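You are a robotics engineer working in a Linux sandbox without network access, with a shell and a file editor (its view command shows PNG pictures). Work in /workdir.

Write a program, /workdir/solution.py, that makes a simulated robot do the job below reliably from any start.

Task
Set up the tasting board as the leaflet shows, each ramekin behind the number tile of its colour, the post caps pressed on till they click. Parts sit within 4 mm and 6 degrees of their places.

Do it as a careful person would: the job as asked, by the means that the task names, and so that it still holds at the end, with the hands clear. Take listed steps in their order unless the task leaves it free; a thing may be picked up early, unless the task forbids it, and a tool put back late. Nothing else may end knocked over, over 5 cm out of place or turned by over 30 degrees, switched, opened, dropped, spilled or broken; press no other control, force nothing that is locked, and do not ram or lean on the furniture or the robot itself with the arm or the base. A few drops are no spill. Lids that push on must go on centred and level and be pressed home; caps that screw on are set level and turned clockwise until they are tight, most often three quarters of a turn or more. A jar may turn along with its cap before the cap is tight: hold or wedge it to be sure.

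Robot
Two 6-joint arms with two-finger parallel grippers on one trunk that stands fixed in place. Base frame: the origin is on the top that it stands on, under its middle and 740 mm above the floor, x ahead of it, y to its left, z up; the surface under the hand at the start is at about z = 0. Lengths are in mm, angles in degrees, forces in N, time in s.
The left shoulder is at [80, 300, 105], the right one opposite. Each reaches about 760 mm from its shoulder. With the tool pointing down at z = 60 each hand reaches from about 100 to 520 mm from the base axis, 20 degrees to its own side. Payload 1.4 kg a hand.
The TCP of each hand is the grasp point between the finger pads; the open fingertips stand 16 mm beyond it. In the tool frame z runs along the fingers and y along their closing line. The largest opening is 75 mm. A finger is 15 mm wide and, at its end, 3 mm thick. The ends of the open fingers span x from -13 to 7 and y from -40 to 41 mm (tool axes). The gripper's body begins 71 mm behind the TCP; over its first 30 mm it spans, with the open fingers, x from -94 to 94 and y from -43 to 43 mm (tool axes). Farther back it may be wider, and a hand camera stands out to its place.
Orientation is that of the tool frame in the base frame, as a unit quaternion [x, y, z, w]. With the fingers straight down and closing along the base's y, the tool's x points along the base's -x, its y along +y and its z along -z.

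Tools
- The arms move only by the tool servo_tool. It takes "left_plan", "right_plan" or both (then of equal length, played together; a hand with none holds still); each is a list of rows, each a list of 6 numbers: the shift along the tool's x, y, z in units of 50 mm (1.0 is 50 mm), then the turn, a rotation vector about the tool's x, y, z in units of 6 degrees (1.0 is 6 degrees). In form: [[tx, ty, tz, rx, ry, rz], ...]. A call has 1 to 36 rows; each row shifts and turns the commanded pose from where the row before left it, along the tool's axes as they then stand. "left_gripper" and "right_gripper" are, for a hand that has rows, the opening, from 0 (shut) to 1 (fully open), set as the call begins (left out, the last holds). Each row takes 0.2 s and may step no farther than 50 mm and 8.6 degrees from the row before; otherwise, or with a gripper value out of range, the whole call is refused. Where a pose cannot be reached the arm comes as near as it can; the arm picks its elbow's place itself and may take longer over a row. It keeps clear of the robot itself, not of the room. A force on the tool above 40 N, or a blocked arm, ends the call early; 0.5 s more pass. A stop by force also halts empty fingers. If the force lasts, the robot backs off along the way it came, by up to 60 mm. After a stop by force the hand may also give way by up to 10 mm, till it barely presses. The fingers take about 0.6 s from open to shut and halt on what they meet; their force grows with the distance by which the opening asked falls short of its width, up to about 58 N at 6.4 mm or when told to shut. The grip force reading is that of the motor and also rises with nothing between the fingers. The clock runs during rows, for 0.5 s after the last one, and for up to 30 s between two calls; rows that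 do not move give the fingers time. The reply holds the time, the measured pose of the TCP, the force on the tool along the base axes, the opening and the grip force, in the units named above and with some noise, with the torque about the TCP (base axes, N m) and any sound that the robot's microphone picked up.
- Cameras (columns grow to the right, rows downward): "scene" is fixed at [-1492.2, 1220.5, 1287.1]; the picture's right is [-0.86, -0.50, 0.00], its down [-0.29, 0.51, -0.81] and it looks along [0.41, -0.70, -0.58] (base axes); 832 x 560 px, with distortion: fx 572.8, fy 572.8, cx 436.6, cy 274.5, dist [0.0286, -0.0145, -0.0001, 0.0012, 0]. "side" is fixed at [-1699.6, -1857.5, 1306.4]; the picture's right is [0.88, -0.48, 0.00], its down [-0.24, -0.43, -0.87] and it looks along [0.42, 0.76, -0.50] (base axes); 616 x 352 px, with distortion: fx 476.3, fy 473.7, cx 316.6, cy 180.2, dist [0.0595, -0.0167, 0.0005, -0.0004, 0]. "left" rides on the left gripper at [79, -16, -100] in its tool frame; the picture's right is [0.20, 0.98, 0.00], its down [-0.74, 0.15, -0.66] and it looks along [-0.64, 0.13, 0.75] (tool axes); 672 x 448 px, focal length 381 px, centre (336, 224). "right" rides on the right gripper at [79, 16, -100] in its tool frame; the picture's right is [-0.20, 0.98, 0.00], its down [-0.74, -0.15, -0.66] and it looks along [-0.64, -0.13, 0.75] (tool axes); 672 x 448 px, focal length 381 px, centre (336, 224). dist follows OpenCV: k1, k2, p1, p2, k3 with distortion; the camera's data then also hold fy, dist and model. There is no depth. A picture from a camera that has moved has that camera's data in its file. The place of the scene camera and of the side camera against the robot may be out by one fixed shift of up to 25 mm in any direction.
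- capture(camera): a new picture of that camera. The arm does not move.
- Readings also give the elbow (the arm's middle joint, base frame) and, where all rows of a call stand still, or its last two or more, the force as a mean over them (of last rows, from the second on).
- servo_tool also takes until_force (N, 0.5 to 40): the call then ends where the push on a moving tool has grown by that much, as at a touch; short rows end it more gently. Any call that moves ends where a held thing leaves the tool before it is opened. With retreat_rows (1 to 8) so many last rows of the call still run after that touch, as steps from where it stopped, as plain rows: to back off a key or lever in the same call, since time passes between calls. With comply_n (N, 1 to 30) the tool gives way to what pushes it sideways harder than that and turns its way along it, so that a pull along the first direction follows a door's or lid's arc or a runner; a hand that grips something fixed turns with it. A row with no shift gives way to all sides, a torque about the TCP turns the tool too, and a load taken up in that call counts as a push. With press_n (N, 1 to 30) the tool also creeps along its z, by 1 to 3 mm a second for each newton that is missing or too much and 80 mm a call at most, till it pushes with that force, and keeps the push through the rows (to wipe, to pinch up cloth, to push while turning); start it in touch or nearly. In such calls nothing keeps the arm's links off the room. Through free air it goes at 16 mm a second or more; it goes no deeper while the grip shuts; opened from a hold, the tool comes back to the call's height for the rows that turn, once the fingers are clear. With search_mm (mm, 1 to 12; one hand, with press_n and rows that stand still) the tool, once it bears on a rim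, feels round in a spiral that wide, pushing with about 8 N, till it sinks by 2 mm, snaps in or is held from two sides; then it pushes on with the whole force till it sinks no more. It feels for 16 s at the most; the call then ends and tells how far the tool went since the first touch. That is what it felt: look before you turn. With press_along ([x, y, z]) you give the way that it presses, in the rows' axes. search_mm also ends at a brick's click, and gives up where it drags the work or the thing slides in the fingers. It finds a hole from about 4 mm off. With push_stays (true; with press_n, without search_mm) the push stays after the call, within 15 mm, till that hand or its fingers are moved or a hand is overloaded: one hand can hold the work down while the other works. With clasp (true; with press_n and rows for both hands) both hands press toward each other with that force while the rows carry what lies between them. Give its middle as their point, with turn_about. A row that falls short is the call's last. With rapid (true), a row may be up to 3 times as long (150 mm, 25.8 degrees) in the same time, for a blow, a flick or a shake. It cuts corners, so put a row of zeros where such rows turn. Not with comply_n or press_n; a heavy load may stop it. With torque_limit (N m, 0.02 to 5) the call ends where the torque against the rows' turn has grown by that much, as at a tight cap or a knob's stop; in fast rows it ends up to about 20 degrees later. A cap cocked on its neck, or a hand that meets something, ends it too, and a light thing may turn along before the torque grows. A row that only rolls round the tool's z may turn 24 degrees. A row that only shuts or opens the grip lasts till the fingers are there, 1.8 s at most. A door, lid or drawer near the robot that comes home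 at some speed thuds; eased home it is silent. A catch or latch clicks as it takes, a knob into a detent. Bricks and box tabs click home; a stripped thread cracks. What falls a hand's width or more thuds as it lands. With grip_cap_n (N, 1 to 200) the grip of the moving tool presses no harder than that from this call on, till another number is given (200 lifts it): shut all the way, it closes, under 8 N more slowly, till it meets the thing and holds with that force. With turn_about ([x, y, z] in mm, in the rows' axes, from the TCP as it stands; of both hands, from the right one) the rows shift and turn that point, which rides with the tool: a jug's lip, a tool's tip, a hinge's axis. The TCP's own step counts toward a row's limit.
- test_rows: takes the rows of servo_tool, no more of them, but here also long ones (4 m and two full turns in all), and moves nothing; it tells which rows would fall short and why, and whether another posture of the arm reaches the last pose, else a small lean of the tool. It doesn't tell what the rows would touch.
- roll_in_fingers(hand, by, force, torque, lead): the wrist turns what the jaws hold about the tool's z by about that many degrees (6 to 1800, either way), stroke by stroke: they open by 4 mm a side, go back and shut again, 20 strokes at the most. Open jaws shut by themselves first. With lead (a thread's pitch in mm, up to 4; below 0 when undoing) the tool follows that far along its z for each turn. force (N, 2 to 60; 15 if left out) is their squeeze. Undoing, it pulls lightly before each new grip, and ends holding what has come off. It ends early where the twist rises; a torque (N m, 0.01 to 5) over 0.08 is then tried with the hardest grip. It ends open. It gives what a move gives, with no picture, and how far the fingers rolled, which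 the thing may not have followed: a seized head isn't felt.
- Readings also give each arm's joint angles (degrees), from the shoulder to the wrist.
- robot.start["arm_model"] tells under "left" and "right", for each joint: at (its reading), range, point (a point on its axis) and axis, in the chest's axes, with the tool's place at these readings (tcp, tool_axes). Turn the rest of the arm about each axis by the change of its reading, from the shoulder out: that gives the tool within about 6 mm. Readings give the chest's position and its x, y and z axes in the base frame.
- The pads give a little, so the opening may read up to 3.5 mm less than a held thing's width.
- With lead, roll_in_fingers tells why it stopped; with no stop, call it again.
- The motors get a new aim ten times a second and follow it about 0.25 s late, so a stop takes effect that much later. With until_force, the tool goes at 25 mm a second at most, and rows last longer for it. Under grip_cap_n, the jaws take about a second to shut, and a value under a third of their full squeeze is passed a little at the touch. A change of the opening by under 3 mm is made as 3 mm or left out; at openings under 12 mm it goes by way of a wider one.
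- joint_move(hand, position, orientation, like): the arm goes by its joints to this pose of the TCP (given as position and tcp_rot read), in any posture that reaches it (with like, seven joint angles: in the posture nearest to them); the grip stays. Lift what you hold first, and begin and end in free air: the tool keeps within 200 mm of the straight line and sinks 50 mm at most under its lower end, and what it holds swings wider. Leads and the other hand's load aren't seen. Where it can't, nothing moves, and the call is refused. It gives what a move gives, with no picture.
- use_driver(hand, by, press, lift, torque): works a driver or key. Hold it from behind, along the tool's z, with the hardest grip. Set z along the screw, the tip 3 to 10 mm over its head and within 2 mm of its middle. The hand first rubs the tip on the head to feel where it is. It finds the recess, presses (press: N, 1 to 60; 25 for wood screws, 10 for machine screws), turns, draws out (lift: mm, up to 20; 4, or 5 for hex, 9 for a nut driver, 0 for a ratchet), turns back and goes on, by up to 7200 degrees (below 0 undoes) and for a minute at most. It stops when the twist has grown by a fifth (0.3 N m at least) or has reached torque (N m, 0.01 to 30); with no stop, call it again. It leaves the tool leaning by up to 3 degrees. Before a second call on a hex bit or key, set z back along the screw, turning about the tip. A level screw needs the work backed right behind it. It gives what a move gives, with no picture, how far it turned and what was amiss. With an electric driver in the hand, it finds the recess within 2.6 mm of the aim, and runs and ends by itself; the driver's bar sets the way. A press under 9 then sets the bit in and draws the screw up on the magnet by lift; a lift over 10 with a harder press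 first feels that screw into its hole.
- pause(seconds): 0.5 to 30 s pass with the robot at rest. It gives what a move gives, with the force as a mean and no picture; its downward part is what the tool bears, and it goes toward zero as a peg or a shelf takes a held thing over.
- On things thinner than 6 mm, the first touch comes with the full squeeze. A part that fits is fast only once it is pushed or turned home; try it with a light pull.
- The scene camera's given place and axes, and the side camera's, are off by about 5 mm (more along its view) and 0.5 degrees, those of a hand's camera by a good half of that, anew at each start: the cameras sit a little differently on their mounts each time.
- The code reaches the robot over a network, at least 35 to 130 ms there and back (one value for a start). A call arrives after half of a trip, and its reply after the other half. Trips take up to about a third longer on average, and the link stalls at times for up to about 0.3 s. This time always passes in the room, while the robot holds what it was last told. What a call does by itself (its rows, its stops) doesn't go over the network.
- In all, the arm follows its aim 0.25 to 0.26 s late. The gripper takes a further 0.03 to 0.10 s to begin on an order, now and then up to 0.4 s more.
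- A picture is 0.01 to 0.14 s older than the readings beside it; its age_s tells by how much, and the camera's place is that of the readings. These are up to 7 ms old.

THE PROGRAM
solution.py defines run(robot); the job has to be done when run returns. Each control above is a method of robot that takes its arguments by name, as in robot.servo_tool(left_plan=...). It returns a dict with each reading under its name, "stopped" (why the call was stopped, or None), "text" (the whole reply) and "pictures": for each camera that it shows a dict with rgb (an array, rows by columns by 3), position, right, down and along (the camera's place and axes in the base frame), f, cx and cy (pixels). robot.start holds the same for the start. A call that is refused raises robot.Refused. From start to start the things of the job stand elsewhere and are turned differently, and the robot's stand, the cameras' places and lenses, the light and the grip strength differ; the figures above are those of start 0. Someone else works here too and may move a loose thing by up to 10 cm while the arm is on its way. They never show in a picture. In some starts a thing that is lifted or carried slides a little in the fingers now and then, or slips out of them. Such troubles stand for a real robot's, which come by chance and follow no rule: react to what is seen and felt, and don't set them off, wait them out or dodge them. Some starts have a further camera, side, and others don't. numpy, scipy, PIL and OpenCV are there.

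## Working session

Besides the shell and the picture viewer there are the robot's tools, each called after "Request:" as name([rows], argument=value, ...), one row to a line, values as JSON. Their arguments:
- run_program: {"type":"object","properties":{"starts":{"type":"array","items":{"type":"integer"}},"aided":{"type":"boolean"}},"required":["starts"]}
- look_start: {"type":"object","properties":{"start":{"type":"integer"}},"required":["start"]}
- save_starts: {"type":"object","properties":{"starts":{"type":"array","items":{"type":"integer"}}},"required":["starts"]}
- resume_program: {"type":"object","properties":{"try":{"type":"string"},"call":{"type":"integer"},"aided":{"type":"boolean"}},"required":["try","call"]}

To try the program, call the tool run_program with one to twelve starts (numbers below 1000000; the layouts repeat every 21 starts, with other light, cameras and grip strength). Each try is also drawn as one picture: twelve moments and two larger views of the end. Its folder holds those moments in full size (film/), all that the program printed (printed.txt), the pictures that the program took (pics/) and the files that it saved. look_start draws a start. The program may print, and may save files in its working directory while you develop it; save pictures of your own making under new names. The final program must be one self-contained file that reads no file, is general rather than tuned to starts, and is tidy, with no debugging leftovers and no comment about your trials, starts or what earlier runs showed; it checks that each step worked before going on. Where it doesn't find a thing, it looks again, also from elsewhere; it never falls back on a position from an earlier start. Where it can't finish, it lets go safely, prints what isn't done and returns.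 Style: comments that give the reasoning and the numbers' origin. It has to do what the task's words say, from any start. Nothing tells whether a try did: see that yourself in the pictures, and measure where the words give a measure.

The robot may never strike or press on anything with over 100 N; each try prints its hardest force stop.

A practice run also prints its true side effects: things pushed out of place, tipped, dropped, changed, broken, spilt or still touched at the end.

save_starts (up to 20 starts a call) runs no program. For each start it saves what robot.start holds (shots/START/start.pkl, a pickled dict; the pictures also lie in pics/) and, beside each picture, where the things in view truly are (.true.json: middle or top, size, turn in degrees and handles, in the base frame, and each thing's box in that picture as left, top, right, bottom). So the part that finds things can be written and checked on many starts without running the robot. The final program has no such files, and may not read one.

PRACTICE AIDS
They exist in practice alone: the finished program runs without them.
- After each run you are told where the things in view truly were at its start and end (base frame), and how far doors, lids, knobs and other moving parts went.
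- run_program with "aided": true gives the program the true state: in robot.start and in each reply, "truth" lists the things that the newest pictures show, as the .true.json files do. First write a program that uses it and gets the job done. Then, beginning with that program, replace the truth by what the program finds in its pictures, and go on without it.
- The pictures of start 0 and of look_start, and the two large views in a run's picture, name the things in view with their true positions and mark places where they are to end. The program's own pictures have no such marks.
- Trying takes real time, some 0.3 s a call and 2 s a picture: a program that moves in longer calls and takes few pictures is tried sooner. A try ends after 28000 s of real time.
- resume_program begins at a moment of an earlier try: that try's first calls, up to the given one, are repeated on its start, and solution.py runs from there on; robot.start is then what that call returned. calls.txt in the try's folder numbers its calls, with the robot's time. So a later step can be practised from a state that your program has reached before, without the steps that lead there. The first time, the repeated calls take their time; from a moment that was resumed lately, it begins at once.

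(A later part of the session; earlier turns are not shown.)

```bash
cd /workdir; cat src/h_job.py
```

```text
from g_scout import *
from collections import Counter
from contextlib import contextmanager
from heapq import heappop, heappush


# ---------------------------------------------------------------- the job

class Place:
    """Where a part can stand: at the pose T on a parent. On its way down it has to enter a hole,
    or go onto a peg, at each of the heights in gates."""

    def __init__(self, kind, parent, T, gates=(), colour=None):
        self.kind, self.parent, self.T, self.gates, self.colour = kind, parent, T, gates, colour
        self.rise = max(gates, default=0) + 12


# The points of each part that have to hit their mark, by how many mm they may miss it, and by how
# many degrees the part may lean.
AIMS = {"ramekin": ([[0, 0, 0]], 0.6, 1.5), "post": ([[-7, -7, 0], [7, 7, 0]], 0.3, 1.5),
        "rail": ([[-POST_X, 0, 0], [POST_X, 0, 0]], 0.55, 0.5), "cap": ([[0, 0, 0]], 0.45, 1.5),
        "spoon": ([[0, 0, 0]], 0.4, 0.7), "tile": ([[-20, 0, 0], [20, 0, 0]], 0.35, 1.5)}
# How deep the parts sit in their stands.
SUNK = {"post": 14, "spoon": 27, "tile": 9}
# The slants in degrees at which a fallen part is looked for; it may lean on something.
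SLANTS = {"ramekin": range(0, 181, 15), "post": [0, *range(30, 151, 12)], "rail": range(0, 31, 3),
          "cap": range(0, 181, 30), "spoon": range(20, 161, 7), "tile": range(0, 91, 15)}
COMPASS = turn(2, np.arange(0, 360, 10) * DEG)


def around(thing, reach):
    """The corners of a square about a thing on the table."""
    return apply(thing.T, thing.shape.centre)[:2] + [[-reach, -reach], [reach, reach]]


def tipped(T):
    return T[2, 2] < np.cos(12 * DEG)


def grounded(part, T):
    """The pose, turned like T, in which a part touches the table with its middle over the origin."""
    return shifted(T, -np.append(apply(T, part.shape.centre)[:2], apply(T, part.shape.corners)[:, 2].min()))


def rests(part):
    """The ways in which a part may come to rest: on the table, a stand, the board or the ramekins."""
    R = turn(int(part.kind == "rail"), np.radians(SLANTS[part.kind]))
    R = np.vstack([R, R @ turn(1, np.pi / 2)]) if part.kind == "tile" else R
    return [raised(grounded(part, T), z) for T in pose(R=R) for z in (0, 12, BOARD_TOP, 50)]


class Job(Scout):
    def __init__(self, robot):
        super().__init__(robot)
        self.steps, self.tried, self.troubles = {}, Counter(), []
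        # Of the carry that is under way: where from, where to, and the place that the part is in.
        self.origin = self.target = self.inside = None

    def places(self):
        """The leaflet's steps, in its order."""
        board = self.board
        return {"ramekin": [Place("ramekin", board, flat(x, RECESS_Y, 16), (8,), k) for k, x in enumerate(COLUMNS)],
                "post": [Place("post", board, flat(x, RAIL_Y, 10), (14,)) for x in (-POST_X, POST_X)],
                "rail": [Place("rail", board, flat(0, RAIL_Y, 74), (22,))],
                "cap": [Place("cap", board, flat(x, RAIL_Y, 86), (10,)) for x in (-POST_X, POST_X)],
                "spoon": [Place("spoon", board, flat(x, RAIL_Y, 16), (70, 8)) for x in COLUMNS],
                "tile": [Place("tile", board, flat(x, SLOT_Y, 14), (10,), k) for k, x in enumerate(COLUMNS)]}

    def goal(self, part, place, like=None):
        """The place's pose, turned as far as the part's symmetry allows towards the pose like."""
        T, turns = self.pose(place), TURNS[part.kind]
        R = T[:3, :3].T @ (self.world.where(part) if like is None else like)[:3, :3]
        spin = np.arctan2(R[1, 0] - R[0, 1], R[0, 0] + R[1, 1])
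        return T @ flat(0, 0, 0, np.round(spin * turns / (2 * np.pi)) * 2 * np.pi / turns if turns else spin)

    def error(self, part, place):
        """The part's shift and turn from its place, in the place's axes."""
        return offset(self.goal(part, place), self.world.where(part))

    def sits(self, part, place, spin=5.5):
        """Whether the part is in that place, and turned from it by no more than so many degrees."""
        error = self.error(part, place)
        return not part.lost and max(np.linalg.norm(error[:3]) / 3.5, np.hypot(*error[3:5]) / (5 * DEG), abs(error[5]) / (spin * DEG)) < 1

    def height(self, part, place):
        """How far the part still stands above its place, at its higher end."""
        keys = AIMS[part.kind][0]
        return (apply(self.world.where(part), keys) - apply(self.goal(part, place), keys))[:, 2].max()

    def pose(self, place):
        return self.world.where(place.parent) @ place.T

    def home(self, part):
        """The place that a part is in now."""
        if part.seat:
            return part.seat
        if part.parent and part.parent.kind.endswith("stand"):
            return Place(part.kind, part.parent, part.T, (SUNK[part.kind],))
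        over = [p for p in self.steps[part.kind] if np.linalg.norm(self.error(part, p) * [1, 1, 0, 20, 20, 0]) < 10]
        return Place(part.kind, part.parent, part.T, over[0].gates if over else ())

    def vacant(self, place, part):
        return all(t is part or t.lost or np.linalg.norm((self.world.where(t) - self.pose(place))[:2, 3]) > 20
                   for t in self.world.all(place.kind))

    def berths(self, part, spins=(0,)):
        """The places in the stand that such parts come in."""
        return [Place(part.kind, stand, seat @ flat(0, 0, 0, a * DEG), (SUNK[part.kind],))
                for stand in self.world.all(part.kind + " stand") for seat in SEATS[part.kind] for a in spins]

    def spots(self, part, ways, count):
        """Free places on the table, away from the arms' feet, for a part that is turned in one of those ways."""
        world, ways = self.world, [grounded(part, pose(R=R)) for R in ways]
        T = np.array([pose([x, y, 0]) @ world.rng.choice(ways) for x in range(190, 500, 20) for y in range(-400, 410, 20)
                      if all(np.linalg.norm([x, y, 0] - hand.chain.base) > 220 for hand in self.hands)])
        wide, near = Space(world, self.hands[0], [part], other=False).solids, Solids(world.placed([part]))
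        T = T[(wide.gaps(part.shape, raised(T, 30), 40) > 5) & (near.gaps(part.shape, T, 40) > 18)]
        return [Place(part.kind, None, U) for U in world.rng.permutation(T)[:count]]

    def stops(self, part):
        """Places to stand a part on its way, to take it anew with another grip or hand. Spoons and
        tiles can't stand by themselves, but a spoon goes into its stand turned anyhow."""
        berths = self.berths(part, range(0, 360, 45) if part.kind == "spoon" else [0])
        return berths + self.spots(part, [turn(2, heading(self.board.T))], 30 * (part.kind not in ("spoon", "tile")))

    def plan(self, kind):
        """The next carry towards having all parts of a kind in their places: hand, part, grip and
        where to; or None if they are all there."""
        parts = self.world.all(kind)
        for part in parts:
            if kind in LYING and tipped(self.world.where(part)):
                return self.stand_up(part)
        return self.search(parts, GRIPS[kind], self.steps[kind], lambda: self.stops(parts[0]))

    def stand_up(self, part):
        """The next carry towards having a fallen part upright; it may first have to be laid down
        another way round. A ramekin or a cap rights itself from a lean of up to 50 degrees, which
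        helps, as the tool can't lean much more than 40 degrees near the table."""
        T, round_ = self.world.where(part), not TURNS[part.kind]
        goals = self.steps[part.kind] + self.stops(part) + self.spots(part, COMPASS @ turn(1, 27 * DEG), 20 * round_)
        beds = [R @ turn(1, a * DEG * round_) @ laid(part, T)[:3, :3] for R in COMPASS for a in (0, 18 * (T[2, 2] < -0.5))]
        return self.search([part], GRIPS[part.kind] + rescues(part, T), [place for place in goals if self.vacant(place, part)],
                           lambda: self.spots(part, beds, 25))

    def search(self, parts, grips, goals, more):
        """The first of the easiest series of carries (by A*) that gets the parts to the goals.
        more() gives places where they may stop on the way."""
        world, kind = self.world, parts[0].kind
        known, stops, start = {}, [], tuple(self.home(part) for part in parts)
        # A grip that has been tried on a part before counts against itself, and a little against its hand.
        worn = np.array([[[self.tried[part, hand, grip.name] for grip in grips] for hand in self.hands] for part in parts])
        worn = 0.5 * worn + 0.3 * worn.sum(2, keepdims=True) ** 2

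        def apart(one, other):
            return np.linalg.norm((self.pose(one) - self.pose(other))[:3, 3])

        def ways(place, others):
            near = frozenset(p for p in others if apart(p, place) < 170)
            if (place, near) not in known:
                extra = [(None, SHAPES[kind], self.pose(p)) for p in near]
                spaces = [Space(world, hand, parts, other=False, fence=False, extra=extra) for hand in self.hands]
                costs, tools = zip(*[stances(space, parts[0], self.pose(place), place.rise, grips) for space in spaces])
                known[place, near] = np.array(costs), np.array(tools)
            return known[place, near]

        def carries(i, state, places):
            others = state[:i] + state[i + 1:]
            take, tools = ways(state[i], others)
            for place in places if np.isfinite(take.min()) else ():
                if place is not state[i] and all(apart(p, place) > 40 for p in others):
                    cost = take + ways(place, others)[0] + worn[i]
                    h, k = np.unravel_index(cost.argmin(), cost.shape)
                    grip = copy(grips[k])
                    grip.tool = inv(self.goal(parts[i], state[i])) @ tools[h, k]
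                    # Any carry has its risk, and every gate adds to it, as does a carry that must follow.
                    risk = 2.5 + len(place.gates) * (apart(state[i], place) > 4) + 5 * (place in goals and place not in self.steps[kind])
                    risk += tipped(place.T)
                    if np.isfinite(cost[h, k]):
                        yield cost[h, k] + risk, (self.hands[h], parts[i], grip, place)

        own = [[place for place in goals if place.colour in (None, part.colour)] for part in parts]
        for greed in (7, 20):  # the cost expected for each part that is left; the second finds long series sooner
            heap, count, done = [(0, 0, 0, start, None)], 0, set()
            while heap and len(done) < 200:
                _, _, spent, state, first = heappop(heap)
                wrong = [place not in places for place, places in zip(state, own)]
                key = frozenset(zip((part.colour for part in parts), state))
                if not any(wrong):
                    return first
                if key in done:
                    continue
                done.add(key)
                for i in range(len(parts)):
                    if wrong[i] or kind == "spoon":  # a spoon may have to move on to a hole farther off
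                        options = list(carries(i, state, own[i]))
                        if wrong[i] and all(cost > 9 for cost, _ in options):
                            stops = stops or more()
                            options += carries(i, state, stops)
                        for cost, carry in options:
                            left, count = sum(wrong) - wrong[i] + (carry[3] not in goals), count + 1
                            heappush(heap, (spent + cost + greed * left, count, spent + cost,
                                            state[:i] + (carry[3],) + state[i + 1:], first or carry))
        raise Trouble(f"no way is found to get every {kind} to its place")

    def steer(self, hand, wanted, mm, deg, tries=3):
        """Corrects the tool's pose until it is that near to wanted()."""
        for _ in range(tries):
            error = offset(wanted(), self.world.where(hand))
            if np.linalg.norm(error[:3]) < mm and np.linalg.norm(error[3:]) < deg * DEG:
                return
            self.slide(hand, wanted(), mm=12)

    def regain(self, thing):
        """Finds a thing again that isn't seen where it should be: first the stand or board that
        holds it, within a hand's width and a bit, and then the thing itself."""
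        root, thing.gauged = thing.line()[-1], False
        if root.kind not in SLANTS:
            if self.inspect(root)[0] < 0.6:
                try:
                    self.find(root, self.views[-2:], around(root, 130), heading(root.T) + np.radians([-60, 60]))
                finally:
                    root.lost, root.misses = False, 0
            if thing.kind == "spoon":
                self.gauge(thing)
            if root is thing or self.inspect(thing)[0] > 0.45:
                thing.misses = 0
                return
        elif self.inspect(thing, 1)[0] > 0.8:
            return
        self.seek(thing, self.views[-1:])

    def lodged(self, part, place):
        """Looks whether a lost part is in that place, perhaps only part of the way down."""
        world, before = self.world, self.world.save()
        T = inv(place.parent.T) @ self.goal(part, place)
        if part.kind == "spoon":
            T = T @ flat(0, 0, 0, self.error(part, place)[5])
        part.T, part.parent, part.lost = T, place.parent, False
        world.reset(part, doubt(1.5, 3, 3, 2))
        found, sought = world.choose(part, raised([T] * 3, np.linspace(0, place.gates[-1], 3)), doubt(2, 4, 10, 1.5), self.inspect(part)[1])
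        if found < max(20, 0.68 * sought):
            world.restore(before)
            part.parent, part.lost = None, True
        return not part.lost

    def seek(self, part, views):
        """Finds a part that has fallen or been moved: in a hole near by, or else wherever it has
        come to rest, first roughly and then from near by. Each search that fails widens the next."""
        world, anyhow = self.world, ([-np.pi, np.pi], rests(part))
        world.attach(part, None)
        part.lost, part.fallen, part.seat, part.misses, part.gauged = True, True, None, 0, False
        self.tried[part] += 1
        if not any(np.hypot(*self.error(part, place)[:2]) < 15 and self.vacant(place, part) and self.lodged(part, place)
                   for place in self.steps[part.kind] + self.berths(part)):
            last = part.T
            try:
                self.find(part, views, around(part, min(40 + 90 * self.tried[part], 330)), *anyhow)
                self.find(part, self.inspect(part, 2, 2)[1], around(part, 28), *anyhow, looks=2)
            except Trouble:
                part.T, part.lost = last, True
                raise
            if part.kind in TOPS:
                self.tell_ends(part)
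            self.level(part)
        self.tried[part] = 0

    def level(self, part):
        """A part that seems to stand or lie nearly flat on the table or the board does so exactly."""
        T, (x, y, _) = part.T, apply(part.T, part.shape.centre)
< truncated lines 270-394 >
...the hovering part with the wrist, whose joints move most smoothly, and with the whole
        arm only if it would end askew. Every move lands about 0.7 mm off by chance, so it is
        repeated till the readings show a lucky one."""
        lean = AIMS[part.kind][2]
        for ease in np.linspace(1, 2, 9):
            self.hover(hand, part, place, gate)
            _, miss, askew = self.landing(hand, part, place, gate, [1], bias)
            if miss < fine * ease and askew < (lean + 0.2) * ease:
                return
            q, _, askew = self.landing(hand, part, place, gate, [1, 3, 4, 5], bias)
            q[1] = hand.true()[1]
            if askew > lean * ease or self.height(part, place) > gate + 16:
                q = self.landing(hand, part, place, gate + 1, list(range(6)), bias)[0] - [0, 0.8 * DEG, 0, 0, 0, 0]
                self.slide(hand, hand.fk(q), mm=12)
            else:
                self.move(hand, [q])

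    def peck(self, hand, part, place, gate):
        """Lowers the part through a gate with the shoulder alone, as each further joint would add
        its own jerk. The arm is so soft that a miss only rests the part on the rim, with about
        4 N, which bends it by 1 to 3 mm more than the readings show. Tells if it went in."""
        depth = 12 if part.kind == "rail" else 8
        self.move(hand, [self.landing(hand, part, place, gate - depth, [1])[0]], mm=2.5, free=False)
        if 1.8 < gate - self.height(part, place) < 5.5:
            self.move(hand, [self.landing(hand, part, place, gate - depth - 3, [1])[0]], mm=2.5, free=False)
        if part.kind == "rail" and gate - self.height(part, place) > 4.5:  # one end may hang, turning it in the fingers
            self.jolted(hand, part, place)
            self.look(hand)
        return self.clicked or gate - self.height(part, place) > 4.5

    def thread(self, hand, part, place, gate):
        """Gets the held part through a gate. After misses the aim is scattered, as widely as the
        pictures leave open and in a widening spiral, and every few tries it is taken anew."""
        world, (keys, fine, _) = self.world, AIMS[part.kind]
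        for attempt in range(18):
            if abs(hand.width - part.grip.reading) > 3:
                raise Trouble(f"the {part.kind} has turned in the fingers")
            if attempt % 3 == 0:
                self.aim(hand, part, place, gate, 0, 2)
                self.jolted(hand, part, place)
                self.look(hand)
                if part.kind != "ramekin" or attempt:
                    self.watch(hand, part, place, gate)
                if place.parent.misses > 1:
                    raise Trouble(f"the {place.parent.kind} isn't where it was")
            H = world.between(place.parent, part)[1]
            x = world.rng.multivariate_normal(np.zeros(6), H @ world.P @ H.T, check_valid="ignore") * (attempt > 1)
            bias = turn(2, 2.4 * attempt)[0] * 0.09 * attempt + (x[:3] + np.cross(x[3:], keys)) * [1, 1, 0]
            bias += self.sway(part, place, gate)
            bias -= unit(keys) * (bias * unit(keys)).sum(1).mean()  # the part can't stretch
            self.aim(hand, part, place, gate, bias, fine)
            if self.peck(hand, part, place, gate):
                return
        raise Trouble(f"the {part.kind} doesn't go in")

    def jolted(self, hand, part, place):
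        """After a touch, the arm may have bent unseen, and the part and its place may have shifted."""
        self.world.P[hand.slots[18:], hand.slots[18:]] += (0.1 * DEG) ** 2
        self.world.loosen(part, 0.03 * self.slack(part))
        if place.parent:
            self.world.loosen(place.parent, 0.003 * self.slack(place.parent))

    def stance(self, hand, part, place):
        """How awkward it is to put the part there as it is held, and its pose there."""
        part.grip.tool = inv(part.T)
        costs, tools = stances(Space(self.world, hand, other=False, fence=False), part, self.pose(place), place.rise, [part.grip])
        return costs[0], tools[0] @ part.T

    def bring(self, hand, part, place):
        """Carries the held part to a place and through its gates."""
        world = self.world
        self.draw_out(hand, part)
        cost, like = self.stance(hand, part, place)
        if np.isinf(cost):
            raise Trouble(f"the {part.kind} can't be put there as it is held")
        self.travel(hand, hand.ik(raised(like, place.rise) @ inv(part.T)), 0, self.last_postures(hand, part, like))
        world.loosen(part, 0.1 * self.slack(part))
        self.look(hand)
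        if place.parent and place.parent.misses:
            place.parent.misses = 2
            raise Trouble(f"the {place.parent.kind} isn't where it was")
        self.inside = place
        for gate in place.gates:
            self.thread(hand, part, place, gate)

    def put(self, hand, part, place):
        world = self.world
        self.tried[part, place] += 1
        if not (part.kind == "spoon" and self.sits(part, place, 25)):  # such a spoon is turned where it stands
            self.bring(hand, part, place)
        if self.height(part, place) > 3 or part.kind != "cap":
            self.slide(hand, raised(self.goal(part, place), -1) @ inv(part.T), mm=4, free=False)
        self.play(hand, "push", apply(world.where(part), part.shape.centre), 4)
        if place in self.steps["cap"]:
            self.press(hand, part, place)
        elif self.height(part, place) > 1.5:
            self.play(hand, "push", apply(world.where(part), part.shape.centre), 9)
        self.play(hand, "ease", 0.5)
        self.jolted(hand, part, place)
        self.look(hand)
        if place.gates and self.height(part, place) > 3:
            if not self.clicked:
                raise Trouble(f"the {part.kind} doesn't go all the way down")
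            self.play(hand, "push", world.where(part)[:3, 3], 9)  # the rail and the post have come up with the cap
            self.play(hand, "ease", 1)
        if place in self.steps["cap"] and not self.clicked:
            print("A cap is down and has been pressed hard, but no click was heard.")
        self.leave(hand, part, place)

    def leave(self, hand, part, place):
        """Lets go of a part that has got to a place, and sees whether it stays there."""
        self.world.attach(part, place.parent)
        self.inside, part.misses, part.gauged = None, 0, False
        if place in self.steps[part.kind]:
            part.T, part.seat = inv(self.board.T) @ self.goal(part, place), place
        else:
            self.world.loosen(part, self.slack(part))
        self.let_go(hand, part, part.grip.opening)
        part.lost = tipped(place.T)
        self.look(hand)
        part.misses *= 2  # if it isn't seen now, it is looked for at once

    def press(self, hand, part, place):
        """Leans ever harder on a cap till it clicks. If it doesn't, the fingertips may have come
        down on the rail, so they take it anew higher up."""
        for attempt in range(2):
            if attempt and not self.clicked:
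                self.play(hand, "ease")
                self.world.attach(part, self.board)
                self.play(hand, "grip", part.grip.opening)
                self.slide(hand, raised(self.world.where(hand), 4))
                self.play(hand, "grip", 0, part.grip.force)
                self.world.attach(part, hand)
            for newtons in (9, 14, 19, 24, 28, 32):
                if not self.clicked and self.height(part, place) < 5:
                    self.play(hand, "push", self.world.where(part)[:3, 3], newtons)

    def locked(self, thing):
        """Once a cap has clicked, it holds the rail and the posts, and none of them may be lifted."""
        return thing.seat and thing.kind in ("post", "rail", "cap") and any(cap.seat for cap in self.world.all("cap"))

    def unload(self, hand, part):
        """Gets a part out of the hand after a mishap: to where it was going if that is worth
        another try, else back to where it came from, else to any safe place."""
        self.draw_out(hand, part)
        self.refresh()
        self.world.loosen(part, self.slack(part))
        self.gauge(part) if part.kind == "spoon" else self.inspect(part)
        self.look(hand)
        for place in [self.target, self.origin] + self.stops(part):
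            if self.tried[part, place] < 3 and self.vacant(place, part) and np.isfinite(self.stance(hand, part, place)[0]):
                return self.put(hand, part, place)
        self.set_down(hand, part)

    def set_down(self, hand, part):
        """The last resort: takes a part, however it is held, over a free spot of the table and lowers it."""
        world, space = self.world, Space(self.world, hand, other=False)
        self.draw_out(hand, part)
        tool = raised(world.where(hand), 25 - apply(world.where(part), part.shape.corners)[:, 2].min())
        spots = world.rng.uniform([180, -330, 0], [420, 330, 0], (300, 3)) - hand.chain.base
        swing = np.arctan2(spots[:, 1], spots[:, 0]) - hand.true()[0]
        Q = hand.ik(pose(hand.chain.base + spots + [0, 0, tool[2, 3]], turn(2, swing) @ tool[:3, :3]))
        Q = Q[hand.room(Q) > 8]
        self.travel(hand, Q[space.clearance(Q, reach=40).argmax()])
        self.lower(hand, part)

    def lower(self, hand, part):
        """Lowers a part onto whatever is under it and lets it go; how it ends up is yet to be seen."""
        world = self.world
        Q = hand.ik(raised([world.where(hand)] * 100, -2.0 * np.arange(100)))
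        Q = Q[np.logical_and.accumulate(hand.room(Q) > 2)]
        free = np.logical_and.accumulate(Space(world, hand, fence=False).clearance(Q) > -3).sum()
        try:
            self.slide(hand, raised(world.where(hand), -2.0 * free), mm=6, free=False)
        finally:
            world.attach(part, None)
            part.lost, self.inside = True, None
            self.let_go(hand, part, part.grip.opening)

    def refresh(self):
        """Finds whatever has fallen, or has been missed in two looks running."""
        for thing in self.world.things:
            if thing.lost:
                self.seek(thing, [])
            elif thing.misses > 1 and thing.seat in (None, self.target) and not (thing.line()[-1].parent or self.locked(thing)):
                self.regain(thing)

    def recover(self):
        """Brings the job back to where the hands are empty and all things are accounted for."""
        for hand in self.hands:
            part = self.world.load(hand)
            if part and part.kind == "cap" and self.clicked:
                self.leave(hand, part, self.target)
                continue
            if part:  # a stop halts the fingers, so only shutting them anew tells if they still hold it
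                self.play(hand, "grip", 0, part.grip.force)
                part.grip.reading = hand.width
            if part and hand.width < 2:
                self.world.attach(part, None)
                part.lost, self.inside = True, None
                self.slide(hand, raised(self.world.where(hand), 15))
            elif part:
                self.unload(hand, part)
        self.refresh()

    def check_spoons(self):
        """Nothing keeps a spoon from turning in its hole, so each is measured before it is taken and
        after it is let go. Over 3 degrees off it is put right; with each try a little more will do."""
        def askew(spoon):
            return spoon.seat and not self.sits(spoon, spoon.seat, min(5, 3 + self.tried[spoon, "turn"] / 2))

        for spoon in self.world.all("spoon"):
            if not spoon.gauged or askew(spoon):
                self.gauge(spoon)
            if askew(spoon):
                spoon.seat = None
                self.tried[spoon, "turn"] += 1

    @contextmanager
    def guarded(self):
        """Notes a mishap and goes on. A pose beyond the arm's length gives a ValueError."""
        try:
            yield
        except (Trouble, ValueError) as trouble:
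            self.troubles.append(str(trouble))

    def step(self, kind):
        """Carries parts till all of the kind are in place, and tells if they are."""
        patience = len(self.troubles) + 15
        for _ in range(50):
            with self.guarded():
                self.recover()
                if kind == "spoon":
                    self.check_spoons()
                for part in self.world.all(kind):
                    if part.seat and part.fallen and kind in TOPS:
                        part.fallen = False
                        self.tell_ends(part)
                carry = self.plan(kind)
                if carry is None:
                    return True
                hand, part, grip, self.target = carry
                self.tried[part, self.target] = 0
                self.take(hand, part, grip)
                self.put(hand, part, self.target)
            if len(self.troubles) >= patience:
                break
        return False

    def review(self):
        """Looks once more at every part on the board, and tells if all are as they should be."""
        parts = [thing for thing in self.world.things if thing.seat]
        for part in parts:
            part.misses, part.gauged = 1, False
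        self.check_spoons()
        for part in parts:
            if part.misses and self.inspect(part, 3)[0] < 0.35 and not self.locked(part):
                self.seek(part, self.views[-3:])
            if part.seat and not self.sits(part, part.seat):
                self.inspect(part)
                part.seat = part.seat if self.sits(part, part.seat) or self.locked(part) else None
        return all(part.seat for part in parts)

    def work(self):
        self.survey()
        self.steps = self.places()
        for _ in range(5):
            with self.guarded():
                if not all(self.step(kind) for kind in self.steps) or self.review():
                    break

    def finish(self):
        """Leaves the hands empty and clear of everything, and tells what isn't done."""
        why = self.troubles[-1:]
        for hand in sorted(self.hands, key=lambda hand: not self.world.load(hand)):
            for rid in (self.set_down, self.set_down, self.lower, self.lower):
                with self.guarded():
                    if self.world.load(hand):
                        rid(hand, self.world.load(hand))
                    self.make_room(hand)
                    break
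        done = Counter(t.kind for t in self.world.things if t.seat and self.sits(t, t.seat))
        left = {kind: len(places) - done[kind] for kind, places in self.steps.items()}
        if left and not any(left.values()):
            print("The tasting board is set up.")
        else:
            print("Not in place: " + (", ".join(f"{kind} x {n}" for kind, n in left.items() if n) or "every part"), *why, sep="; ")


def run(robot):
    job = Job(robot)
    with job.guarded():
        job.work()
    job.finish()
```

```bash
cd /workdir; sed -n 266,398p src/h_job.py
```

```text
    def level(self, part):
        """A part that seems to stand or lie nearly flat on the table or the board does so exactly."""
        T, (x, y, _) = part.T, apply(part.T, part.shape.centre)
        ways = [flat(x, y, 0, heading(T))]
        if part.kind in LYING:
            ways.append(flat(x, y, LYING[part.kind][0], np.arctan2(T[1, 2], T[0, 2])) @ laid(part, T))
        for U in (raised(way, z) for way in ways for z in (0, BOARD_TOP)):
            if np.abs(apply(U, part.shape.corners) - apply(T, part.shape.corners))[:, 2].max() < 3.5:
                self.world.measure(None, part, U, np.linalg.inv(carried(doubt(50, 0.4, 90, 0.2), pose(R=U[:3, :3]))))

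    def take(self, hand, part, grip):
        world = self.world
        tool = lambda: world.where(part) @ grip.tool
        away = lambda: backed(tool(), apply(world.where(part), part.shape.corners)[:, 2].max())
        self.tried[part, hand, grip.name] += 1
        self.origin, self.clicked = self.home(part), False
        self.travel(hand, hand.ik(away()), 150, [hand.ik(tool())], grip.opening)
        part.misses = 0
        self.look(hand)
        if not part.misses:
            self.steer(hand, away, 4, 2)
            self.slide(hand, raised(tool(), 5), mm=16)
            self.look(hand)
        if part.misses:
            part.misses = 2
            self.slide(hand, away(), mm=16)
            raise Trouble(f"the {part.kind} isn't where it was")
        if grip.low:  # only fingertips that are right down on the table get hold of something so thin
            self.steer(hand, lambda: raised(tool(), 4), 1.5, 1.2)
            self.slide(hand, raised(tool(), -3), mm=4, free=False)
            self.play(hand, "ease")
        else:
            self.steer(hand, tool, 1.2, 1.2)
        self.play(hand, "grip", 0, grip.force)
        part.gauged, grip.reading = False, hand.width
        if not -5 < hand.width - grip.width < 3:
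            part.misses = 2
            self.let_go(hand, part, grip.opening)
            raise Trouble(f"the fingers missed the {part.kind}")
        # The pads draw the part to their middle and square it up; a spoon's bowl may stay askew.
        world.attach(part, hand)
        askew = (5 if part.kind == "spoon" else 0.5) * DEG
        world.loosen(part, carried(np.diag(np.square([0.3, 2, 0.3, 0.04, 0.01, 0.04])), part.T))
        to_tool = adjoint(inv(grip.tool))
        world.measure(hand, part, inv(grip.tool), to_tool.T @ np.diag([0, 0.3 ** -2, 0, askew ** -2, 0, askew ** -2]) @ to_tool)
        part.seat, part.grip, self.inside = None, grip, self.origin

    def draw_out(self, hand, part):
        """Lifts the held part straight out of the place that it is in, if any."""
        place, self.inside = self.inside, None
        if place:
            self.slide(hand, raised(self.world.where(hand), max(3, place.rise - self.height(part, place))), mm=8, free=False)
            self.play(hand, "ease")
        if place and place.parent:
            self.world.loosen(place.parent, 0.1 * self.slack(place.parent))

    def let_go(self, hand, part, opening):
        """Opens the fingers without a push left in the arm, and backs them off the part."""
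        self.play(hand, "ease")
        self.play(hand, "grip", opening)
        top = apply(self.world.where(part), part.shape.corners)[:, 2].max()
        self.slide(hand, backed(self.world.where(hand), top), mm=16)

    def blur(self, part, place):
        """The covariance, in the base's axes, of the least sure of the points that are to hit
        their mark, and that point in the part's frame."""
        H, R = self.world.between(place.parent, part)[1], self.world.where(part)[:3, :3]
        moves = [(R @ adjoint(pose(np.negative(key)))[:3] @ H, key) for key in AIMS[part.kind][0]]
        return max(((M @ self.world.P @ M.T, key) for M, key in moves), key=lambda item: item[0].trace())

    def watch(self, hand, part, place, gate):
        """Has the other hand look at the part's foot and its mark from where that tells most."""
        spread, key = self.blur(part, place)
        foot = part.shape.surface[part.shape.surface[:, 2] > 1]
        foot = foot[np.argsort(np.linalg.norm(foot - key, axis=1))[:24]]
        goal = self.goal(part, place)
        mark = apply(raised(goal, gate), key)
        points = np.vstack([apply(self.world.where(part), foot), apply(raised(goal, gate + 0.5), foot[::2] * [1, 1, 0])])

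        def worth(camera, visible):
            ray = mark - camera[:3, 3]
            across = (np.eye(3) - np.outer(unit(ray), unit(ray))) / (0.0007 ** 2 * ray @ ray)  # a quarter pixel
            left = np.linalg.inv(np.linalg.inv(spread + 0.04 * np.eye(3)) + across)
            return visible(points).mean() ** 2 / np.sqrt(left.diagonal() @ [1, 1, 0.3])

        return self.peer(mark, worth, 150, 330, [self.world.other(hand)], postures=self.last_postures(hand, part, goal))

    @staticmethod
    def last_postures(hand, part, goal):
        """The arm's postures with the part at that goal, and after backing off it."""
        tool = goal @ inv(part.T)
        return hand.ik(np.array([tool, backed(tool, apply(goal, part.shape.corners)[:, 2].max())]))

    def sway(self, part, place, gate):
        """How far the pegs or the rail's hole that make a gate stand off their nominal place, for
        each of the part's key points: the posts lean a little in their sockets."""
        world, goal, out = self.world, self.goal(part, place), []
        guides = [t for t in world.all("rail" if part.kind == "spoon" else "post") if t.seat and place.T[2, 3] + gate > 80]
        for mark in apply(raised(goal, gate), AIMS[part.kind][0]):
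            guide = min(guides, key=lambda t: np.linalg.norm(world.where(t)[:3, 3] - mark), default=None)
            out.append(apply(world.where(guide) @ inv(self.goal(guide, guide.seat)), mark) - mark if guide else 0 * mark)
        return (np.array(out) @ goal[:3, :3]).clip(-2.5, 2.5) * [1, 1, 0]

    def landing(self, hand, part, place, height, joints, bias=0):
        """The posture, changed in those joints alone, that puts the part at that height over its
        place; by how much its key points then miss their marks, and how many degrees it is askew."""
        q, keys = hand.true(), np.array(AIMS[part.kind][0], float)
        goal = raised(self.goal(part, place), height)
        marks = apply(goal, keys + bias)
        for _ in range(4):
            T = hand.fk(q) @ part.T
            points, askew = apply(T, keys), rotvec(goal[:3, :3] @ T[:3, :3].T) * [1, 1, 0.3]
            J = np.array([hand.chain.jacobian(q, p) for p in points])
            A, b = [J[:, 2].mean(0)], [(marks - points)[:, 2].mean()]
            if len(joints) > 1:  # a degree of tilt counts as much as a tenth of a millimetre
                A += [*J[:, :2].reshape(-1, 6), *(hand.chain.screws(q)[3:] * [[6], [6], [1.8]])]
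                b += [*(marks - points)[:, :2].ravel(), *(6 * askew)]
            q[joints] += np.linalg.lstsq(np.array(A)[:, joints], b, rcond=None)[0]
        return q, np.abs(marks - points)[:, :2].max(), np.linalg.norm(askew) / DEG

    def hover(self, hand, part, place, gate):
        """Raises the shoulder till the part is clear of the gate. It moves in jerks of up to a degree."""
        for _ in range(3):
            if self.height(part, place) < gate + 2.5 + (part.kind == "rail"):
                self.move(hand, [self.landing(hand, part, place, gate + 1, [1])[0] - [0, 0.8 * DEG, 0, 0, 0, 0]], mm=5)

    def aim(self, hand, part, place, gate, bias, fine):
        """Aims the hovering part with the wrist, whose joints move most smoothly, and with the whole
        arm only if it would end askew. Every move lands about 0.7 mm off by chance, so it is
        repeated till the readings show a lucky one."""
        lean = AIMS[part.kind][2]
        for ease in np.linspace(1, 2, 9):
```

```bash
cd /workdir; cat src/f_plan.py; cat src/head.txt
```

```text
from e_world import *
from scipy.sparse.csgraph import shortest_path


# ---------------------------------------------------------------- planning

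def raised(T, by):
    return shifted(T, np.multiply.outer(by, [0, 0, 1.0]))


class Space:
    """The room that one arm has among the things, the robot's own body and the other arm."""

    LEVER = np.array([500, 500, 400, 260, 190, 100])  # about how far a radian of each joint moves the hand

    def __init__(self, world, hand, without=(), other=True, fence=True, extra=(), postures=()):
        self.world, self.hand, self.load = world, hand, world.load(hand)
        placed = world.placed([self.load, *without]) + list(extra)
        feet = [(None, FOOT, h.parent.T @ pose(h.chain.base)) for h in world.hands.values()]
        self.robot, self.solids = (Solids(more + feet + [(None, TRUNK, np.eye(4))]) for more in ([], placed))
        self.solids.bar([[0, 0, 1, 0]])
        self.solids.bar(Solids([(t, t.shape, t.T) for t in world.all("leaflet") if t.lost]).planes)
        if other:  # the robot would swerve by itself if its arms came much nearer
            self.solids.bar(Solids(world.body(world.other(hand))).planes, 18)
        for q in postures:  # where the other arm is about to go
            self.solids.bar(Solids(world.body(world.other(hand), q)).planes, 22)
        if fence:  # away from the job's things, the neighbours' may stand; their jars are 75 mm tall
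            turf = np.vstack(world.turf + [apply(T, FOOT.corners) for _, _, T in feet])[:, :2]
            self.solids.bar([[[-x, -y, 0, 45 - d], [0, 0, 1, -90]] for x, y, d in ConvexHull(turf).equations])

    def clearance(self, Q, width=None, reach=20, solids=None):
        """Millimetres to spare in each posture. The fingers may come 3 mm nearer than the rest."""
        parts = self.world.body(self.hand, Q, width)[:-1]
        if self.load and width is None:
            parts.append((self.load, self.load.shape, self.hand.fk(Q) @ self.load.T))
        spare = [3 * (shape not in FINGERS.values()) for _, shape, _ in parts]
        return np.min([(solids or self.solids).gaps(shape, T, reach + 3) - s for (_, shape, T), s in zip(parts, spare)], 0)

    def route(self, goal, height=0):
        """Postures to pass on the way to the goal, keeping 14 mm from everything except near the
        two ends, and by preference above that height. None if there is no way."""
        hand, rng = self.hand, self.world.rng
        ends = np.array([hand.true(), goal])
        tools, tight = hand.fk(ends), self.clearance(ends)
        inward = unit((hand.chain.base - tools[:, :3, 3]) * [1, 1, 0])

        def open_way(Q, margin):
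            far = np.abs((Q[:, None] - ends) * self.LEVER).max(2)
            return self.clearance(Q, reach=margin) >= np.minimum(margin, (tight - 1 + 0.2 * far).min(1))

        nodes, verdicts = ends, {}
        for margin, count, scatter in ((14, 50, 1), (14, 150, 2), (8, 200, 2), (4, 300, 3), (min(3, tight.min() - 2), 200, 2)):
            more = [hand.ik(raised(tools, z)) for z in (15, 35, 70, 120)] + [ends - [0, a * DEG, 0, 0, 0, 0] for a in (5, 10, 20)]
            more += [hand.ik(shifted(raised(tools, z), inward * d)) for z in (35, 100) for d in (70, 140, 220)]
            share = (rng.uniform(-0.2, 1.2, (count, 1)) + rng.normal(0, 0.25 * (scatter - 1), (count, 6))).clip(0, 1)
            noise = rng.standard_normal((count, 6)) * [3, 6, 8, 8, 4, 4] * scatter - [0, 10, 0, 0, 0, 0]
            more = np.vstack(more + [ends[0] + share * (ends[1] - ends[0]) + noise * DEG])
            more = more[hand.room(more) > 4]
            nodes = np.vstack([nodes, more[open_way(more, margin) & (hand.fk(more)[:, 2, 2] < -0.3)]])
            at = hand.fk(nodes)[:, :3, 3]
            low = (height - np.minimum.outer(at[:, 2], at[:, 2])).clip(0, None)
            height = min(150, height + 80)  # if no way is found so low, it is sought higher up
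            cost = (30 + np.linalg.norm((nodes[:, None] - nodes) * self.LEVER, axis=2)
                    + low / 30 * np.linalg.norm(at[:, None, :2] - at[:, :2], axis=2))
            verdicts = {edge: True for edge, good in verdicts.items() if good}
            for _ in range(70):
                back, path = shortest_path(cost, "D", indices=1, return_predecessors=True)[1], [0]
                while path[-1] > 1 or len(path) == 1:
                    path.append(back[path[-1]])
                if path[-1] < 0:
                    break
                for i, j in zip(path, path[1:]):
                    if (i, j) not in verdicts:
                        steps = int(np.linalg.norm((nodes[i] - nodes[j]) * self.LEVER) / 8) + 2
                        verdicts[i, j] = open_way(np.linspace(nodes[i], nodes[j], steps), margin).all()
                    if not verdicts[i, j]:  # other long legs from these two are likely to be barred as well
                        cost[[i, j]] *= 1.05
                        cost[:, [i, j]] *= 1.05
                        cost[i, j] = cost[j, i] = 0
                        break
                else:
                    return nodes[path[1:]]
        return None

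    def fingers(self):
        """The hand's fingers in the frame of its camera."""
        back = inv(self.world.where(self.hand.camera))
        return Solids([(None, shape, back @ T) for _, shape, T in self.world.body(self.hand)[:4]])

    def vantages(self, target, near, far, floor, count=1500):
        """Random free postures in which the camera has the target in the part of its picture that
        the fingers leave open. The tool is no lower than the floor; the present posture comes first."""
        hand, rng = self.hand, self.world.rng
        self.solids.bar(self.robot.planes, 18)  # nearer than that, the robot may hold the arm back
        bearing = np.arctan2(*(target - hand.chain.base)[1::-1]) + rng.uniform(-1.6, 1.6, count)
        R = pointing(bearing, rng.uniform(-20, 55, count) * DEG, rng.normal(0, 0.25, count))
        ray = unit(rng.uniform([-0.6, -0.4, 1], [0.6, 0.2, 1], (count, 3))) * rng.uniform(near, far, (count, 1))
        keep = ~self.fingers().hide(np.zeros(3), ray, 9)
        Q = hand.ik(pose(target - (R @ apply(hand.camera.T, ray)[..., None])[..., 0], R)[keep])
        Q = Q[(hand.room(Q) > 5) & (hand.fk(Q)[:, 2, 3] > floor)]
        return np.vstack([hand.true(), Q[self.clearance(Q) > 14]])


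class Grip:
    """A way to hold a part: the fingers close level across that width, on the point at that height
    and shift from its middle, with the tool tipped by pitch towards the bearing."""

    def __init__(self, width, height, bearing, pitch, shift=0, force=60):
        self.width, self.opening, self.force, self.name = width, width + 15, force, (width, bearing, pitch, shift)
        # The pads' last 16 mm do the holding, so the point lies 8 mm beyond the TCP.
        self.tool = pose([shift, 0, height], pointing(bearing * DEG, pitch * DEG)) @ pose([0, 0, -8])
        # A slight pitch shows the camera most; a grip off the middle lets a long part droop.
        self.cost, self.low = 0.04 * abs(pitch - 12) + 0.015 * abs(shift), False


# The fingertips reach up to 9.6 mm below the point that they hold, which sets the heights.
GRIPS = {"ramekin": [Grip(52.7, 22, 0, p) for p in range(0, 56, 6)],
         "post": [Grip(20, 42, 0, p) for p in range(0, 56, 6)],
         "rail": [Grip(24, 11.5, 0, p, x) for p in range(-12, 43, 6) for x in range(-100, 101, 25)],
         "cap": [Grip(20.6, 11.8, 0, p) for p in range(-20, 46, 5)],
         # Held hard by its edges, a spoon's bowl would creep round until it lay flat between the pads.
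         "spoon": [Grip(width, z, b + half, p, 0, force) for width, z, b, most, force in ((24, 114, 90, 60, 20), (8, 87, 0, 70, 60))
                   for half in (0, 180) for p in range(0, most + 1, 5)],
         "tile": [Grip(40, 26, 90, p) for p in range(0, 46, 5)]}
# In how many turns about its upright axis a part looks the same; 0 for round ones.
TURNS = {"ramekin": 0, "post": 4, "rail": 2, "cap": 0, "spoon": 1, "tile": 2}
# Of a part on its side: how high its axis lies, and where it can be held, as width, distance from
# its middle towards its top, and bearing (0 to close across the axis, 90 to close along it).
LYING = {"ramekin": (26.7, [(52.7, 2, 0), (34, 0, 90)]), "post": (9.9, [(20, -16, 0), (20, 0, 0), (20, 12, 0)]),
         "cap": (10.3, [(20.6, 2.9, 0), (20.6, -2.4, 0), (17.8, 0, 90)]), "tile": (2.9, [(40, 6, 0), (36, 0, 90)]),
         "spoon": (4, [(8, -50, 0), (8, -28, 0), (8, -8, 0), (24, 48, 0)])}


def laid(part, T):
    """The pose in which a part lies level along x, with its middle at the origin and the same side
    up as in the pose T."""
    side = np.arctan2(-T[2, 1], -T[2, 0])
    if part.kind in ("post", "tile"):
        faces = np.radians([90, -90, 0, 180][:TURNS[part.kind]])
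        side = faces[np.cos(faces - side).argmax()]
    return pose(R=turn(1, np.pi / 2) @ turn(2, -side)) @ pose([0, 0, -part.shape.centre[2]])


def rescues(part, T):
    """Grips for a part that has fallen to the pose T. In the low ones, the fingertips go only as
    far past it as they can where it lies flat."""
    half, holds = LYING[part.kind]
    grips = []
    for pitch in range(-90, 91, 9):
        tips = 7.6 * np.cos(pitch * DEG) + 5.8 * abs(np.sin(pitch * DEG))
        for height in {0, max(0, tips + 0.5 - half)}:
            for width, shift, bearing in holds:
                for grip in (Grip(width, height, bearing + half_turn, pitch, shift) for half_turn in (0, 180)):
                    grip.tool, grip.opening = inv(laid(part, T)) @ grip.tool, width + 10
                    grip.cost, grip.low = grip.cost + 0.4 * height, bool(height)
                    grips.append(grip)
    pads = np.array([grip.tool @ pose([0, grip.width / 2, 0]) for grip in grips])
    return [grip for grip, gap in zip(grips, part.shape.solid.gaps(FINGERS[1], pads, 1)) if gap > -1]


def backed(tool, top):
    """Where the fingertips have come off a part with that top, going up and back."""
    way = [0, 0, 1] - tool[..., :3, 2]
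    return shifted(tool, way / way[..., 2:].clip(1, 2) * np.maximum(top + 28 - tool[..., 2, 3:], 20))


def stances(space, part, T, rise, grips):
    """For each grip, how awkward it is to hold the part at the pose T, to lift it by rise and to
    come and go with open fingers, and the tool's pose for it; the cost is inf where it can't be done."""
    hand, turns = space.hand, TURNS[part.kind] or 24
    tools = T @ pose(R=turn(2, np.arange(turns)[:, None] * 2 * np.pi / turns)) @ [grip.tool for grip in grips]
    away = backed(tools, apply(T, part.shape.corners)[:, 2].max())
    down = raised(tools, [4 * grip.low for grip in grips])  # there the fingertips are meant to touch
    Q = hand.ik(np.array([down, (tools + away) / 2, away, raised(tools, rise / 2), raised(tools, rise)]))
    room, gap = hand.room(Q).min(0), np.full(tools.shape[:2], 8.0)
    able = (room > 5) & (tools[..., 2, 2] < -0.32)
    openings = np.broadcast_to([grip.opening for grip in grips], able.shape)
    for q in Q:
        gap[able] = np.minimum(gap[able], space.clearance(q[able], openings[able], 8))
        able &= gap > 1
    # An unbent wrist keeps its joints apart in what they do, and the hand out of the way.
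    bent = 0.3 * np.abs(Q[0, ..., 5]) + np.abs(Q[0, ..., 4] - np.pi / 2)
    bent += 2 * (50 * DEG - Q[4, ..., 2] - hand.chain.bend).clip(0, None)  # a stretched arm is hard to steer
    bent[able] += 0.3 * (22 - space.clearance(Q[0][able], openings[able], 22, space.robot)).clip(0, None)  # it may be held back
    cost = np.where(able, 0.1 * (14 - room).clip(0, None) + 0.3 * (8 - gap).clip(0, None) + bent, np.inf)
    return cost.min(0) + [grip.cost / 2 for grip in grips], tools[cost.argmin(0), np.arange(len(grips))]
"""Sets up the tasting board in the leaflet's order: ramekins, posts, rail, caps, spoons, tiles.

The holes leave about half a millimetre of play, while the arms' readings are off by degrees. So
everything is measured with the two hand cameras, by fitting each thing's known edges to their
pictures, and one Kalman filter ties those fits to the arms' errors. While one hand puts a part in,
the other watches from the side.
"""
from collections import Counter
from contextlib import contextmanager
from copy import copy
from functools import cached_property
from heapq import heappop, heappush

import cv2
import numpy as np
from scipy.sparse.csgraph import shortest_path
from scipy.optimize import linear_sum_assignment
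from scipy.spatial import ConvexHull
from scipy.spatial.transform import Rotation
```

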